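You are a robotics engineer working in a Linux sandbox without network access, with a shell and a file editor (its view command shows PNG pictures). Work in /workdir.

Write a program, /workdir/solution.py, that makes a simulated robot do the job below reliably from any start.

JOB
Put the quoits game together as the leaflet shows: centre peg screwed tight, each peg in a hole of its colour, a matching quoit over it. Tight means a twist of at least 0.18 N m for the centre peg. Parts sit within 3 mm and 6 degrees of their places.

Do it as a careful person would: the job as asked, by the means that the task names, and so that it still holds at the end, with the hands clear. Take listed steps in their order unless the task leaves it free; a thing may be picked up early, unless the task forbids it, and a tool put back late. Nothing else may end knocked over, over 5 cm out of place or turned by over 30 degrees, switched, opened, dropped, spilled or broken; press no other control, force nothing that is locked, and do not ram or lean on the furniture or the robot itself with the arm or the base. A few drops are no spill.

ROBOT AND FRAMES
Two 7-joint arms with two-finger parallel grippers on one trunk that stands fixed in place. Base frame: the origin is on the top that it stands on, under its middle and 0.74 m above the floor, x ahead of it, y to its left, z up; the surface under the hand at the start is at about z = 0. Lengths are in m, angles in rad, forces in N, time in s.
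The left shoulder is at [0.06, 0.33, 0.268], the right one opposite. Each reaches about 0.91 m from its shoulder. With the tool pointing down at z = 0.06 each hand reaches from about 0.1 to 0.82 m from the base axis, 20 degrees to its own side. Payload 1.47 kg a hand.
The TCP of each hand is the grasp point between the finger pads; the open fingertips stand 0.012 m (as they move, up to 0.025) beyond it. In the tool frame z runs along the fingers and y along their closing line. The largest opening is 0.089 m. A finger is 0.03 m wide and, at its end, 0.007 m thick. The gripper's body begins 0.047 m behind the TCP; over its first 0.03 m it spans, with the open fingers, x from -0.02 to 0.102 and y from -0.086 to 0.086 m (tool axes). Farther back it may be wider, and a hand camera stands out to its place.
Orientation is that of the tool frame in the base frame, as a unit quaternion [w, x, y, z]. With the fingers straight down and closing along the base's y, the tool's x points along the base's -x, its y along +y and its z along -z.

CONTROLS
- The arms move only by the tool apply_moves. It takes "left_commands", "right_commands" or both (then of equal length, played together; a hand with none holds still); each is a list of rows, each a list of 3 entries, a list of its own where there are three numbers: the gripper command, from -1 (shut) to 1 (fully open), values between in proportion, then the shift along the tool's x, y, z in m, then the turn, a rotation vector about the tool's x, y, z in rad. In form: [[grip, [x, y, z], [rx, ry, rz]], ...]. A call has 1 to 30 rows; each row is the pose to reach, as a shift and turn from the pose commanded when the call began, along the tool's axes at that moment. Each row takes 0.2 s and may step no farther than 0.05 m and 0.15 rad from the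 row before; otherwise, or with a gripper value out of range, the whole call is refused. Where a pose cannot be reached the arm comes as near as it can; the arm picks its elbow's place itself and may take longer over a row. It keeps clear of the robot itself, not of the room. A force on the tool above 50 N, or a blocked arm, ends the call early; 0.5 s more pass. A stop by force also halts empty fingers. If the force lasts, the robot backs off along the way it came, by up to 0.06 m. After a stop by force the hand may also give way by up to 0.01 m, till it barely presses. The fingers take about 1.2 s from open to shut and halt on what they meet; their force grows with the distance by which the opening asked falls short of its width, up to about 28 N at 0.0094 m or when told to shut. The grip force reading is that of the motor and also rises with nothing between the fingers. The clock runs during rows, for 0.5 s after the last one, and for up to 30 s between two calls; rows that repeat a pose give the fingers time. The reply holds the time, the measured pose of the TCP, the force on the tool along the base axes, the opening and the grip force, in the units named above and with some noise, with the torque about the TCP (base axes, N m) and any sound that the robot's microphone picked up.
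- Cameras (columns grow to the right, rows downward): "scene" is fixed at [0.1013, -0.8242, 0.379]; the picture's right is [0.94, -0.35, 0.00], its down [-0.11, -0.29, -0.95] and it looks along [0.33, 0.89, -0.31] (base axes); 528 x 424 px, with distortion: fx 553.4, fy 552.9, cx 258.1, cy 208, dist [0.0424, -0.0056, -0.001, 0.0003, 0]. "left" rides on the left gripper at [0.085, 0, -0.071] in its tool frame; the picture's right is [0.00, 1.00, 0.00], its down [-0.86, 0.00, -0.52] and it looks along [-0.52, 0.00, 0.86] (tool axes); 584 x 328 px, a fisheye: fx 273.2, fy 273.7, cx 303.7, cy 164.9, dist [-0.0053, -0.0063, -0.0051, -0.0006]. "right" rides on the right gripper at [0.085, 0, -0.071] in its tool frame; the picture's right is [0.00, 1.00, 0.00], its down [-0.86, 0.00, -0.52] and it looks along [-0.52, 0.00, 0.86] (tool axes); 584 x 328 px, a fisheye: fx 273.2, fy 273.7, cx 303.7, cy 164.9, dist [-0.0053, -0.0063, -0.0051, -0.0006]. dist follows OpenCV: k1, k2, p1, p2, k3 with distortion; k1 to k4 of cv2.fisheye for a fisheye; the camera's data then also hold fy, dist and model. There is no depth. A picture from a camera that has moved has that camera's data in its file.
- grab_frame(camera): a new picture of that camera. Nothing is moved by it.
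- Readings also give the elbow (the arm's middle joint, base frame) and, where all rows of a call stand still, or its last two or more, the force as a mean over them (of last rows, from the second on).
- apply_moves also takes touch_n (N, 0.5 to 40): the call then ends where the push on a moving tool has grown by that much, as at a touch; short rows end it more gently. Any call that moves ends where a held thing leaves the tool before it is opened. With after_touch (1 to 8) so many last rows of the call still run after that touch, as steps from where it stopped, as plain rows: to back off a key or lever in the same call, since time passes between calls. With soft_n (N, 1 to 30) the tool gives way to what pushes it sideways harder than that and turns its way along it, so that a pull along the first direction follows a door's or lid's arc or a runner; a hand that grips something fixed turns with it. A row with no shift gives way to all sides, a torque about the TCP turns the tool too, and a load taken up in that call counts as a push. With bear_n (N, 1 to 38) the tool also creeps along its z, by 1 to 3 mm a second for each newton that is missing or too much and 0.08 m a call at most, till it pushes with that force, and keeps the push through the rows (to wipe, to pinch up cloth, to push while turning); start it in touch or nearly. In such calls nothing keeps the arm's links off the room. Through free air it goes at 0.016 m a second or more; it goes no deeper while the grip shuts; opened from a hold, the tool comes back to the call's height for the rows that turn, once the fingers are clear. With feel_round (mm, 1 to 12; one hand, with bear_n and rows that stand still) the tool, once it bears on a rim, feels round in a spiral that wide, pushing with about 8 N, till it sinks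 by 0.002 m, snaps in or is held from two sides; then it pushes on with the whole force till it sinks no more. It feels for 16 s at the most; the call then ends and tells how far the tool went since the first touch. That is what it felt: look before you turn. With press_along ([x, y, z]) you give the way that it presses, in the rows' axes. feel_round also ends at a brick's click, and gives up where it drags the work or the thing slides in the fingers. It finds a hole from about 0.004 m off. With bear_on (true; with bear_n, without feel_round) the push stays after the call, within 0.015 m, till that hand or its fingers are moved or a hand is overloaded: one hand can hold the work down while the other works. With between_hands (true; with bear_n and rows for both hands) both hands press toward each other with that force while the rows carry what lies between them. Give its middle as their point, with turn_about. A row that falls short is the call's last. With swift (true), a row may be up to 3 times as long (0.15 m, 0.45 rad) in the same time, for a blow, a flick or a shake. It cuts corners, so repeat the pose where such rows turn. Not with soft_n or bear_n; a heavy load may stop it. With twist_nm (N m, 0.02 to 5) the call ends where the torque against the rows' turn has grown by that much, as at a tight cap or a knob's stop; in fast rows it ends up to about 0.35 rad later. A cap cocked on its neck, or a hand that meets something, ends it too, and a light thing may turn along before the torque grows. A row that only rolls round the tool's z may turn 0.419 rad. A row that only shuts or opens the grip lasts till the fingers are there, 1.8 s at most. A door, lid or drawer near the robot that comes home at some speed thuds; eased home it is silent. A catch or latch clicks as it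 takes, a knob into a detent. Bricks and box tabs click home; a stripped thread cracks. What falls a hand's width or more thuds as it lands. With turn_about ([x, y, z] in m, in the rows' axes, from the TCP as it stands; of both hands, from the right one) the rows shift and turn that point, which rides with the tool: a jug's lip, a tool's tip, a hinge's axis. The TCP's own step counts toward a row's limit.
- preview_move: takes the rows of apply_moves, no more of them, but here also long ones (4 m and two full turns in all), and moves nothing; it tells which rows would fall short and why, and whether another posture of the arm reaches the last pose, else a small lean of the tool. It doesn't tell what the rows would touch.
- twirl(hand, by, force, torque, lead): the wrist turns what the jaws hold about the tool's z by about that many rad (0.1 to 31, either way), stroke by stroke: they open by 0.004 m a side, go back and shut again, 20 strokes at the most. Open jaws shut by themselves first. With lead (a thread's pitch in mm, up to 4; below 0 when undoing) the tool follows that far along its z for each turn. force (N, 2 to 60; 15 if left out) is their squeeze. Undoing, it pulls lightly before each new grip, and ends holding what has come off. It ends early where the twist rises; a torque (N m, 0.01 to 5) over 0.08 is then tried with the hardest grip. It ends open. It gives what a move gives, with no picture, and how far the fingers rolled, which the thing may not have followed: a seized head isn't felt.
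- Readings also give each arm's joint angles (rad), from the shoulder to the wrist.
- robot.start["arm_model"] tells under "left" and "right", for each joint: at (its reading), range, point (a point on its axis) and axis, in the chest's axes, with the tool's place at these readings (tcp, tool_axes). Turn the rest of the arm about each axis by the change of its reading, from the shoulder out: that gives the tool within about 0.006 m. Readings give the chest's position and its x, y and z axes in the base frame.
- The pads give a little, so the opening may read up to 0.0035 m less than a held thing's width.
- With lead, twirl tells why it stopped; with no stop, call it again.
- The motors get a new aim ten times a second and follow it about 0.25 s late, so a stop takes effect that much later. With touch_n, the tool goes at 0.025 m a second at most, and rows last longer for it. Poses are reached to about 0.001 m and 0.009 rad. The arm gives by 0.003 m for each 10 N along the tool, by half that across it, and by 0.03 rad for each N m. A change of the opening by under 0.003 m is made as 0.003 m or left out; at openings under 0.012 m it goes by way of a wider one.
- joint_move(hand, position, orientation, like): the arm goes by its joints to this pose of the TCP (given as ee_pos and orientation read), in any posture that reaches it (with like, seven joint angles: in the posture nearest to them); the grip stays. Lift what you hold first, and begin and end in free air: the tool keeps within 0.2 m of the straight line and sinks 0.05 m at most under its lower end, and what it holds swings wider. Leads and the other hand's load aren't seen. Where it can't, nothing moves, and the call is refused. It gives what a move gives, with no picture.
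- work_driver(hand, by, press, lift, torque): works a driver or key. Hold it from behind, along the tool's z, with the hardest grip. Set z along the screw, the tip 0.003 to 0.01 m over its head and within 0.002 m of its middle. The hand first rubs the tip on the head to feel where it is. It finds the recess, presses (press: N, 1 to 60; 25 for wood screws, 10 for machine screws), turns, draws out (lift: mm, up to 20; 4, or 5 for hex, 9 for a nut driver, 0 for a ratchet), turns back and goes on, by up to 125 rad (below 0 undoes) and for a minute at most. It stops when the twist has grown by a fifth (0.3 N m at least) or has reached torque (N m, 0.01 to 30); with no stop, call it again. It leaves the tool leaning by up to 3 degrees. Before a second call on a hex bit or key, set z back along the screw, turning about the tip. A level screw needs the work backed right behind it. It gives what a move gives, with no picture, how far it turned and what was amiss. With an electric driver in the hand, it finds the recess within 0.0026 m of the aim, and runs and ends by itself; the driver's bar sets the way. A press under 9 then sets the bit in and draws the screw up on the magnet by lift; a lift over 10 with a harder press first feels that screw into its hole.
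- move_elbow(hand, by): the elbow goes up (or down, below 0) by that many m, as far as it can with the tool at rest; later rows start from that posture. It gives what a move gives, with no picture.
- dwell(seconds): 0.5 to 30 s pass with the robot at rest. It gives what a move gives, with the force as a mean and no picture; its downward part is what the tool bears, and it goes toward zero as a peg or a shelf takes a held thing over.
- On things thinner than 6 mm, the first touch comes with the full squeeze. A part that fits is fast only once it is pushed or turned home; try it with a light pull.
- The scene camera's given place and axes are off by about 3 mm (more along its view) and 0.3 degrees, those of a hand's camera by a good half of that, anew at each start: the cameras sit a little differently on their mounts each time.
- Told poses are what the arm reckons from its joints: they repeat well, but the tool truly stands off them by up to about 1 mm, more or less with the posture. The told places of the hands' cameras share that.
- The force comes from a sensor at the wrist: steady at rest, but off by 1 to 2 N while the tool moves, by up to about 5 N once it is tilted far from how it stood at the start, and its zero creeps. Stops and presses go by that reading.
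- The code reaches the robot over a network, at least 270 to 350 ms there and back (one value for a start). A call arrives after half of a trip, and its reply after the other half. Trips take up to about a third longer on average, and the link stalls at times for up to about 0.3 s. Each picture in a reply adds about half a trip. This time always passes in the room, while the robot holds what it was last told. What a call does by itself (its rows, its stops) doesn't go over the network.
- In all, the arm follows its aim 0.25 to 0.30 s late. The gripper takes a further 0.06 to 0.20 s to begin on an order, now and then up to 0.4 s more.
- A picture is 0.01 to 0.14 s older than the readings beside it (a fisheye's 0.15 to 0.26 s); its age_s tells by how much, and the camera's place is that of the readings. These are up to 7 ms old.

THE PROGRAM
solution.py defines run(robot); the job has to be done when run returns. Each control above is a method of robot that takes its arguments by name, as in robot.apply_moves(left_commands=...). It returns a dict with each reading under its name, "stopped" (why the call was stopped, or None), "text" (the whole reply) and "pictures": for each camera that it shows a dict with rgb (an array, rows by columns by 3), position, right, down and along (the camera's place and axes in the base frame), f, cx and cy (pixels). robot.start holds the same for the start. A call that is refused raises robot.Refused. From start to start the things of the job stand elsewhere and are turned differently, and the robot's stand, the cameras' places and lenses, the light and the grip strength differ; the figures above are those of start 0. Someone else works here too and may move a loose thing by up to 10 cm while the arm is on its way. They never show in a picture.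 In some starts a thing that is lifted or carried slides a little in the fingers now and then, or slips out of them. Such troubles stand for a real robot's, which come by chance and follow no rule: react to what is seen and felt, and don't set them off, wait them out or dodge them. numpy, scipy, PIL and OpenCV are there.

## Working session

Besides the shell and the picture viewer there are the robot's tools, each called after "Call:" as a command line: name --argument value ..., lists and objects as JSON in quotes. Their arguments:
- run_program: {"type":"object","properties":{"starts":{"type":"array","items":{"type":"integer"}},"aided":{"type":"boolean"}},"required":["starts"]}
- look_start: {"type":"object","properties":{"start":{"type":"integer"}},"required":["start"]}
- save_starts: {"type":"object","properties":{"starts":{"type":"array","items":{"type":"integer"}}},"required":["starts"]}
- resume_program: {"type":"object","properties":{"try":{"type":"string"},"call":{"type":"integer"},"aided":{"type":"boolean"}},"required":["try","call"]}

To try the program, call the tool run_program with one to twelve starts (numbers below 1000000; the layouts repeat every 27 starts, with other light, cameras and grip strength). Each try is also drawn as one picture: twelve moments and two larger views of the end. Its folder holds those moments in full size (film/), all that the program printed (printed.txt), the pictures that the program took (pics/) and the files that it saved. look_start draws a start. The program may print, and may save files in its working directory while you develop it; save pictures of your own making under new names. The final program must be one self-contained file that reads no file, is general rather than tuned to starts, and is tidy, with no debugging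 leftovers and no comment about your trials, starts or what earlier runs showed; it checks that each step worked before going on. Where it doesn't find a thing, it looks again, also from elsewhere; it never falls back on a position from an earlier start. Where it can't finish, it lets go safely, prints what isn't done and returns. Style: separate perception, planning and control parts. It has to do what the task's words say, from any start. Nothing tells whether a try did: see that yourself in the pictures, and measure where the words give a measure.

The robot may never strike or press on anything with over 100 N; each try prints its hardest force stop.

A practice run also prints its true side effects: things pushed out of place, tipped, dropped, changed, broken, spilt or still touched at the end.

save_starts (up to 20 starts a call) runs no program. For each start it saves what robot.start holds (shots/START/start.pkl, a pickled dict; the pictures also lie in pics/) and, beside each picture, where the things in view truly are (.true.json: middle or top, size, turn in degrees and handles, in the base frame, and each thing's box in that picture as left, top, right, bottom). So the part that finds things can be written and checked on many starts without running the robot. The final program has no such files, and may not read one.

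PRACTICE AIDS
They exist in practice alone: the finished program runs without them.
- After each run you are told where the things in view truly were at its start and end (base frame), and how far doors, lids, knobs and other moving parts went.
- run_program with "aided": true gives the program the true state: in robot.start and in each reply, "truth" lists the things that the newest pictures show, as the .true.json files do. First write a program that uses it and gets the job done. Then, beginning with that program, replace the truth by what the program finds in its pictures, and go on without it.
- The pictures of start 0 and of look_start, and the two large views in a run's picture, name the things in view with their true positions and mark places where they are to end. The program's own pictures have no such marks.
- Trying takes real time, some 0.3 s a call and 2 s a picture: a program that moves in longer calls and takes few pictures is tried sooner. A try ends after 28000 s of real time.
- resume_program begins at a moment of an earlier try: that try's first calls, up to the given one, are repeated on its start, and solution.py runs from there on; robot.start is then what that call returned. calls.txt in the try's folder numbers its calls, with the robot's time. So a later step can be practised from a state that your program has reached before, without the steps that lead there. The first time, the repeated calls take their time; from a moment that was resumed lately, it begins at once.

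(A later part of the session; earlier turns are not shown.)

View /workdir/tmp/a.jpg

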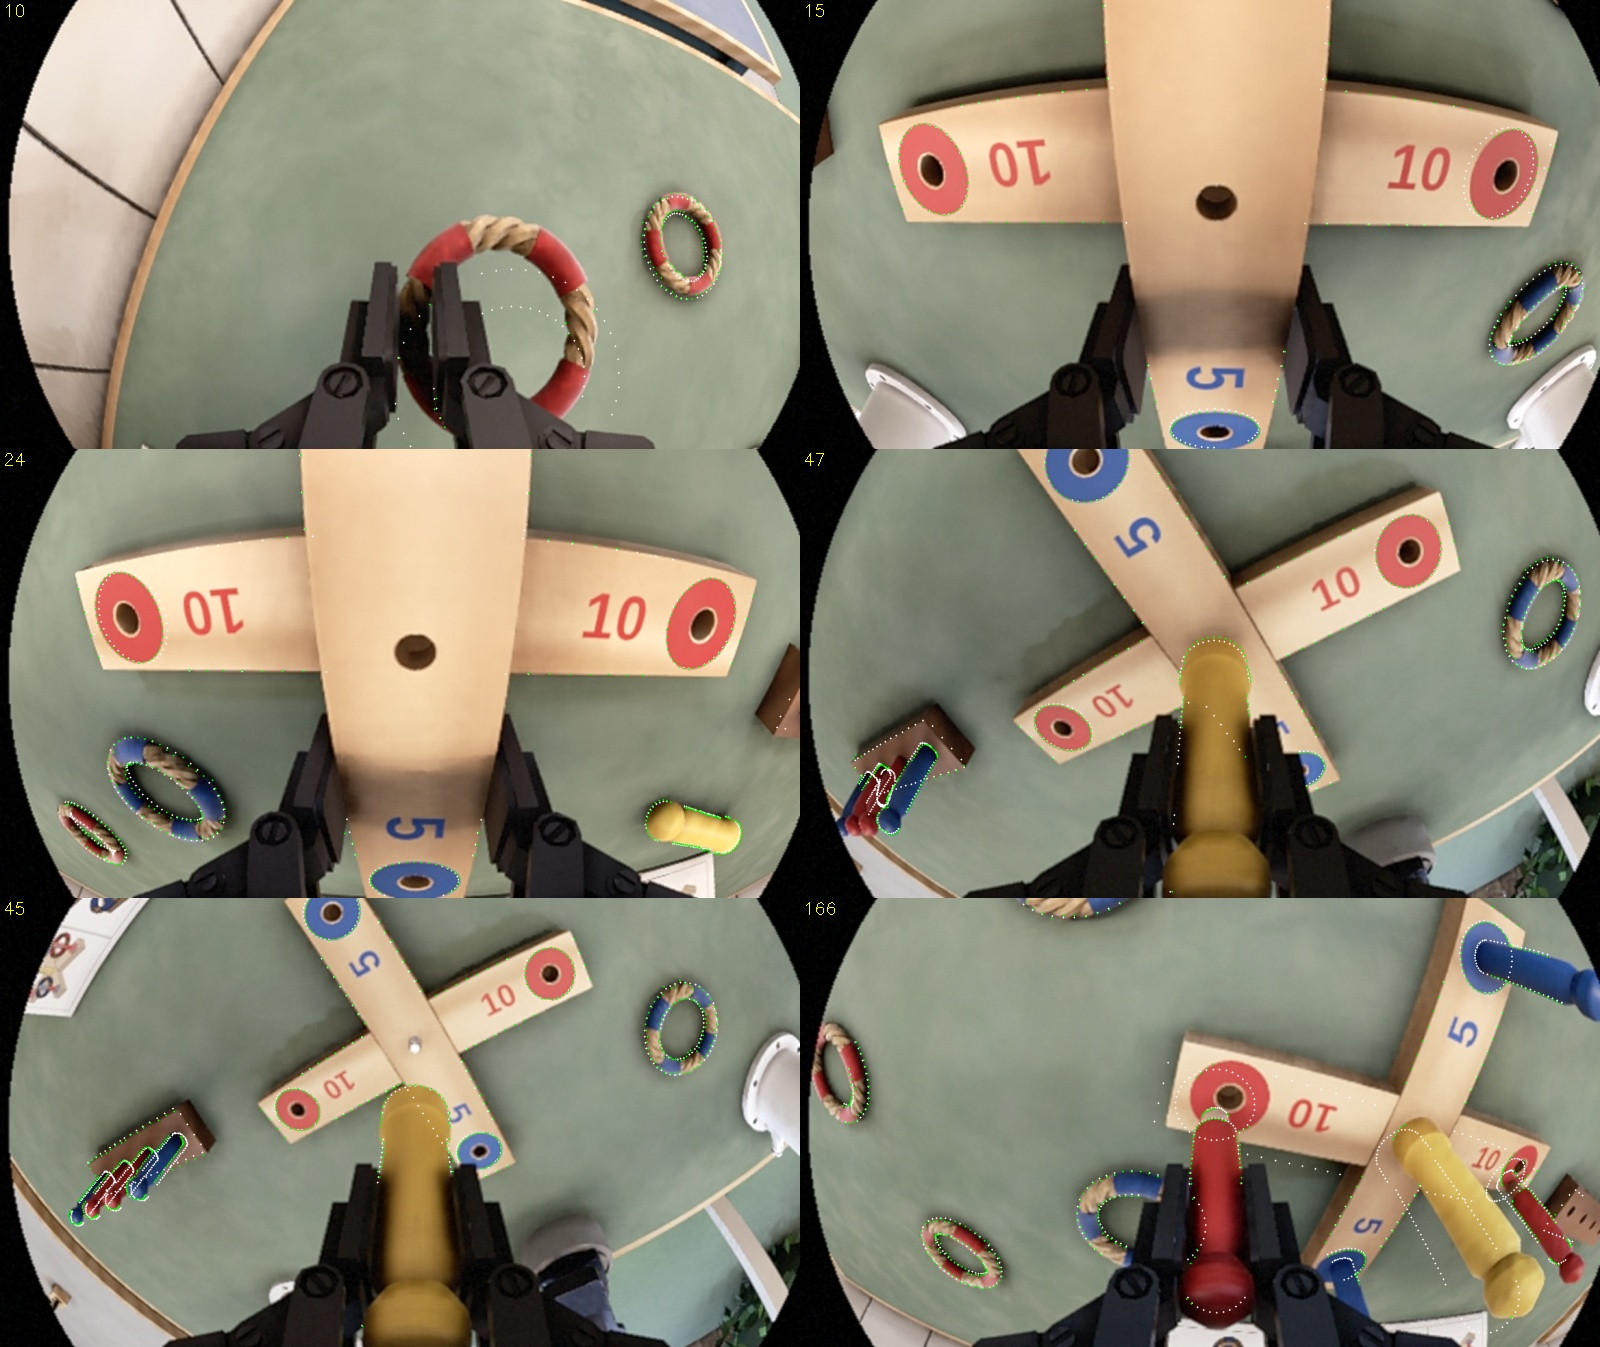

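```bash
cd /workdir && wc -l src/* tmp/dev.py && cat build.sh && cat src/00_head.py src/10_arm.py
```

```text
   104 src/00_head.py
   170 src/10_arm.py
   192 src/20_parts.py
   151 src/30_view.py
   168 src/40_search.py
   190 src/50_edges.py
   152 src/55_scene.py
   399 src/60_plan.py
   135 src/70_site.py
   117 src/80_body.py
   269 src/85_work.py
   193 src/90_job.py
    77 tmp/dev.py
  2317 total
#!/bin/bash
# concatenates the modules; "./build.sh dev" appends the practice harness
cd /workdir
python3 - "$@" <<'P'
import sys,glob
parts=[open(f).read().strip('\n') for f in sorted(glob.glob('src/[0-9]*.py'))]
text='\n\n\n'.join(parts)+'\n'
open('tmp/sol.py','w').write(text)
if len(sys.argv)>1:
    for extra in sys.argv[1:]:
        if extra!='final': text+='\n\n'+open(f'tmp/{extra}.py').read()
    open('solution.py','w').write(text)
P
"""Assembles the quoits game with two arms and their hand cameras.

The file has four parts:
  MODELS      sizes of the game's parts, and the arms' kinematics and shapes
  PERCEPTION  colours, search for the parts and the room, exact poses from edges
  PLANNING    clearances, postures, paths, grasps and the place to build on
  CONTROL     moves, checked steps and the order of the job

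Lengths are in m, angles in rad, forces in N. A pose is a 4 x 4 matrix, in the
base frame unless its name says otherwise.
"""
import copy
from dataclasses import dataclass, field, replace

import cv2
import numpy as np
from scipy import ndimage
from scipy.sparse import csgraph
from scipy.spatial.transform import Rotation

HANDS = ("left", "right")
UP = np.array([0.0, 0.0, 1.0])


class Trouble(Exception):
    """A step could not be done, or did not work."""


class NoWay(Trouble):
    """An arm has no free way to where it should go."""


# =============================================================================
# MODELS
# =============================================================================

def wrap(angle, period=2 * np.pi):
    return (angle + period / 2) % period - period / 2


def unit(vector):
    return vector / (np.linalg.norm(vector, axis=-1, keepdims=True) + 1e-12)


def shift(x=0.0, y=0.0, z=0.0):
    pose = np.eye(4)
    pose[:3, 3] = x, y, z
    return pose


def turn(x=0.0, y=0.0, z=0.0):
    pose = np.eye(4)
    pose[:3, :3] = Rotation.from_rotvec([x, y, z]).as_matrix()
    return pose


def flat_pose(x, y, yaw=0.0, z=0.0):
    return shift(x, y, z) @ turn(z=yaw)


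def inverse(pose):
    return np.linalg.inv(pose)


def carry(pose, points):
    """Points given in a pose's frame, in the frame that the pose is given in."""
    return np.asarray(points, float) @ pose[:3, :3].T + pose[:3, 3]


def rotvec(pose):
    return Rotation.from_matrix(pose[..., :3, :3]).as_rotvec()


def heading(pose):
    return np.arctan2(pose[1, 0], pose[0, 0])


def lean(pose):
    """Angle between a pose's z and the vertical."""
    return np.arccos(np.clip(pose[2, 2], -1, 1))


def apart(pose, other):
    """Distance between two poses, seen from above."""
    return np.hypot(*(pose[:2, 3] - other[:2, 3]))


def circle(radius, z=0.0, count=24, x=0.0):
    angles = np.arange(count) * 2 * np.pi / count
    return np.c_[x + radius * np.cos(angles), radius * np.sin(angles), np.full(count, z)]


def lattice(xs, ys, zs):
    return np.stack(np.meshgrid(xs, ys, zs, indexing="ij"), -1).reshape(-1, 3).astype(float)


def balls(points, radius):
    """Spheres as rows of x, y, z and radius."""
    points = np.atleast_2d(points)
    return np.c_[points, np.full(len(points), radius)]


def moved_balls(pose, spheres):
    return np.c_[carry(pose, spheres[:, :3]), spheres[:, 3]]
# ---- The robot --------------------------------------------------------------

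FULL_GAP = 0.0887
TOOL_DOWN = np.diag([1.0, -1.0, -1.0, 1.0])
EYE = np.array([0.085, 0.0, -0.071])  # the hand camera, in the tool frame
GAZE = np.array([-0.36, 0.0, 0.93])  # a way in which it sees past the fingertips
JOINT_AXES = np.array([[0, 0, 1], [0, 1, 0]] * 3 + [[0, 0, 1]], float)
# Capsules round the right arm's links (the left arm is its mirror image), with all joints
# at zero and seen from the shoulder: number of joints before the link, two ends, radius.
LINK_CAPSULES = (
    (0, (0, 0, -0.245), (0, 0, -0.12), 0.056),
    (1, (0, 0, -0.08), (0, 0, -0.04), 0.054),
    (1, (0, -0.015, 0), (0, 0.03, 0), 0.057),
    (2, (0, 0.08, -0.005), (0, 0.08, 0.12), 0.054),
    (2, (0, 0.04, 0.115), (0, 0, 0.115), 0.054),
    (2, (0, 0, 0.155), (0, 0, 0.195), 0.05),
    (3, (0.02, 0.015, 0.235), (0.0525, 0.035, 0.293), 0.047),
    (3, (0.0525, 0, 0.293), (0.0525, -0.035, 0.293), 0.047),
    (4, (0.0525, -0.068, 0.293), (-0.025, -0.068, 0.385), 0.046),
    (4, (-0.025, -0.01, 0.385), (-0.025, 0, 0.49), 0.045),
    (5, (-0.025, -0.015, 0.525), (-0.025, -0.06, 0.58), 0.038),
    (5, (-0.025, -0.055, 0.615), (-0.025, -0.05, 0.64), 0.042),
    (6, (-0.025, 0.022, 0.6355), (-0.065, 0, 0.6355), 0.046),
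    (6, (-0.101, 0, 0.63), (-0.101, 0, 0.72), 0.046),
)


def tool_down(yaw, pitch=0.0):
    """Fingers down with the camera toward `yaw`, then tilted so that the camera's side rises."""
    return turn(z=yaw) @ TOOL_DOWN @ turn(y=pitch)


def finger_reach(gap):
    """How far the fingertips stand beyond the TCP; the linkage lengthens as it shuts."""
    return np.sqrt(0.055 ** 2 - (0.0355 - (FULL_GAP - gap) / 2) ** 2) - 0.030


def hand_balls(gap):
    """Spheres round the gripper at this opening, in the tool frame."""
    pad, tip = gap / 2, finger_reach(gap)
    knuckle = np.array([0, pad + 0.012, tip - 0.042])
    joint = np.array([0, pad + 0.046, tip - 0.068])
    finger = np.vstack([
        balls(lattice([-0.012, -0.004, 0.004, 0.012], [pad + 0.0035], [tip - 0.004]), 0.0045),
        balls(lattice([-0.01, 0, 0.01], [pad + 0.006], [tip - 0.016, tip - 0.03]), 0.007),
        balls([knuckle, (knuckle + [0, 0.02, -0.055]) / 2], 0.013),
        balls(np.linspace(knuckle, joint, 4)[1:], 0.01),
        balls((joint + [0, 0.04, -0.1]) / 2, 0.012)])
    return np.vstack([
        finger, finger * [1, -1, 1, 1],
        balls(lattice([0], [-0.034, 0, 0.034], [-0.069]), 0.024),
        balls(lattice([0], [-0.02, 0.02], [-0.1, -0.14]), 0.04),
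        balls([-0.04, 0, -0.1], 0.026),
        balls([0.055, 0, -0.11], 0.024),
        balls([0.093, 0, -0.083], 0.03)])


class Arm:
    """Kinematics and shape of one arm; all methods work on stacks of postures."""

    def __init__(self, start, hand):
        model = start["arm_model"][hand]
        chest = np.eye(4)
        chest[:3, :3], chest[:3, 3] = np.transpose(start["chest axes"]), start["chest position"]
        self.limits = np.array(model["range"])
        points, axes, undo = [], [], chest
        for point, axis, angle in zip(model["point"], model["axis"], model["at"]):
            axis = unit(np.array(axis))
            points.append(carry(undo, point))
            axes.append(undo[:3, :3] @ axis)
            undo = undo @ shift(*point) @ turn(*(-angle * axis)) @ inverse(shift(*point))
        tool = shift(*model["tcp"])
        tool[:3, :3] = Rotation.from_matrix(np.transpose(model["tool_axes"])).as_matrix()
        self.points, self.axes, self.rest_tool = np.array(points), np.array(axes), undo @ tool
        self.signs = np.sign(np.sum(self.axes * JOINT_AXES, axis=1))
        self.shoulder = np.r_[self.points[0, :2], self.points[1, 2]]
        in_plane = np.array([1.0, 0.0, 1.0])
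        self.upper_arm = (self.points[3] - self.shoulder) * in_plane
        self.forearm = (self.points[5] - self.points[3]) * in_plane
        self.wrist_to_tcp = (self.rest_tool[:3, 3] - self.points[5]) * in_plane
        self.cross = np.array([np.cross(np.eye(3), axis) for axis in self.axes])
        links, spheres, mirror = [], [], [1, -np.sign(self.shoulder[1]), 1]
        for link, a, b, radius in LINK_CAPSULES:
            count = int(np.linalg.norm(np.subtract(a, b)) / 0.045) + 2
            links += [link] * count
            spheres.append(balls(np.linspace(a, b, count) * mirror + self.shoulder, radius))
        self.ball_link, self.link_balls = np.array(links), np.vstack(spheres)

    def frames(self, postures):
        """Motion of the base and of each link away from the zero posture."""
        angles = np.atleast_2d(postures)[..., None, None]
        steps = np.zeros((len(angles), 7, 4, 4))
        steps[..., :3, :3] = np.eye(3) + np.sin(angles) * self.cross + (1 - np.cos(angles)) * (self.cross @ self.cross)
        steps[..., :3, 3] = self.points - (steps[..., :3, :3] @ self.points[..., None])[..., 0]
        steps[..., 3, 3] = 1
        frames = np.tile(np.eye(4), (len(angles), 8, 1, 1))
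        for joint in range(7):
            frames[:, joint + 1] = frames[:, joint] @ steps[:, joint]
        return frames

    def tool(self, postures):
        return self.frames(postures)[:, 7] @ self.rest_tool

    def spheres(self, postures, tool_balls):
        """Centres and radii of the links' spheres, followed by those that ride on the tool."""
        frames = self.frames(postures)
        links, tool = frames[:, self.ball_link], frames[:, 7] @ self.rest_tool
        on_links = (links[..., :3, :3] @ self.link_balls[:, :3, None])[..., 0] + links[..., :3, 3]
        on_tool = tool_balls[:, :3] @ tool[:, :3, :3].transpose(0, 2, 1) + tool[:, None, :3, 3]
        return np.concatenate([on_links, on_tool], axis=1), np.r_[self.link_balls[:, 3], tool_balls[:, 3]]

    def follow(self, postures, targets, rounds=12):
        """Postures at the target poses with the least joint motion, and what is still missing."""
        postures = np.array(np.atleast_2d(postures), float)
        for _ in range(rounds):
            frames = self.frames(postures)
            tool = frames[:, 7] @ self.rest_tool
            error = np.hstack([targets[..., :3, 3] - tool[:, :3, 3],
                               0.3 * rotvec(targets[..., :3, :3] @ tool[:, :3, :3].transpose(0, 2, 1))])
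            if np.abs(error).max() < 2e-4:
                break
            axes = (frames[:, :7, :3, :3] @ self.axes[..., None])[..., 0]
            points = (frames[:, :7, :3, :3] @ self.points[..., None])[..., 0] + frames[:, :7, :3, 3]
            jacobian = np.concatenate([np.cross(axes, tool[:, None, :3, 3] - points), 0.3 * axes], axis=2)
            normal = jacobian.transpose(0, 2, 1) @ jacobian + 1e-4 * np.eye(6)
            step = (jacobian @ np.linalg.solve(normal, error[..., None]))[..., 0]
            postures += step * np.minimum(1, 0.25 / (np.abs(step).max(axis=1, keepdims=True) + 1e-9))
        return postures, np.linalg.norm(error, axis=1)

    def _reach_wrist(self, poses, twist, roll):
        """Joints 1, 2 and 4 for given joints 3 and 7, and by how much the wrist's axes then fail to meet."""
        axes = poses[..., :3, :3] @ self.rest_tool[:3, :3].T
        cos, sin = np.cos(roll)[..., None], np.sin(roll)[..., None]
        x6, y6 = axes[..., 0] * cos - axes[..., 1] * sin, axes[..., 0] * sin + axes[..., 1] * cos
        wrist = poses[..., :3, 3] - self.shoulder - x6 * self.wrist_to_tcp[0] - axes[..., 2] * self.wrist_to_tcp[2]
        (ux, _, uz), (fx, _, fz) = self.upper_arm, self.forearm
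        upper, fore = np.hypot(ux, uz), np.hypot(fx, fz)
        bend = (np.sum(wrist ** 2, axis=-1) - upper ** 2 - fore ** 2) / (2 * upper * fore)
        q4 = np.arccos(np.clip(bend, -1, 1)) + np.arctan2(ux, uz) - np.arctan2(fx, fz)
        out, high = ux + fx * np.cos(q4) + fz * np.sin(q4), uz - fx * np.sin(q4) + fz * np.cos(q4)
        span = np.hypot(out * np.cos(twist), high)
        polar = np.arccos(np.clip(wrist[..., 2] / span, -1, 1))
        q2 = polar - np.arctan2(out * np.cos(twist), high)
        q1 = np.arctan2(wrist[..., 1], wrist[..., 0]) - np.arctan2(out * np.sin(twist), span * np.sin(polar))
        x, y, z = np.sin(q4) * np.cos(twist), np.sin(q4) * np.sin(twist), np.cos(q4)
        x, z = x * np.cos(q2) + z * np.sin(q2), z * np.cos(q2) - x * np.sin(q2)
        z5 = np.stack([x * np.cos(q1) - y * np.sin(q1), x * np.sin(q1) + y * np.cos(q1), z], axis=-1)
        return q1, q2, q4, np.sum(z5 * y6, axis=-1)

    def postures(self, poses, twists=(0.0,)):
        """Elbow-up postures that reach the poses, and for each the index of its pose."""
        poses, twists, rolls = np.asarray(poses), np.asarray(twists), np.linspace(-np.pi, np.pi, 37)
        miss = self._reach_wrist(poses[:, None, None], twists[None, :, None], rolls[None, None, :])[3]
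        index, which, cell = np.nonzero(miss[..., :-1] * miss[..., 1:] < 0)
        if not len(index):
            return np.zeros((0, 7)), index
        before, after = miss[index, which, cell], miss[index, which, cell + 1]
        roll = rolls[cell] + (rolls[1] - rolls[0]) * before / (before - after)
        q1, q2, q4, _ = self._reach_wrist(poses[index], twists[which], roll)
        found = np.c_[wrap(q1), q2, twists[which], q4, 0 * q1, 0 * q1, roll]
        rest = (self.frames(found * self.signs)[:, 4, :3, :3].transpose(0, 2, 1) @ poses[index, :3, :3]
                @ self.rest_tool[:3, :3].T @ Rotation.from_euler("z", -roll[:, None]).as_matrix())
        found[:, 4], found[:, 5] = np.arctan2(-rest[:, 0, 1], rest[:, 1, 1]), np.arctan2(-rest[:, 2, 0], rest[:, 2, 2])
        found *= self.signs
        near = np.linalg.norm(self.tool(found)[:, :3, 3] - poses[index, :3, 3], axis=1) < 0.01
        good = near & self.within_limits(found)
        return found[good], index[good]

    def within_limits(self, postures, margin=0.1):
        return np.all((postures > self.limits[:, 0] + margin) & (postures < self.limits[:, 1] - margin), axis=-1)
```

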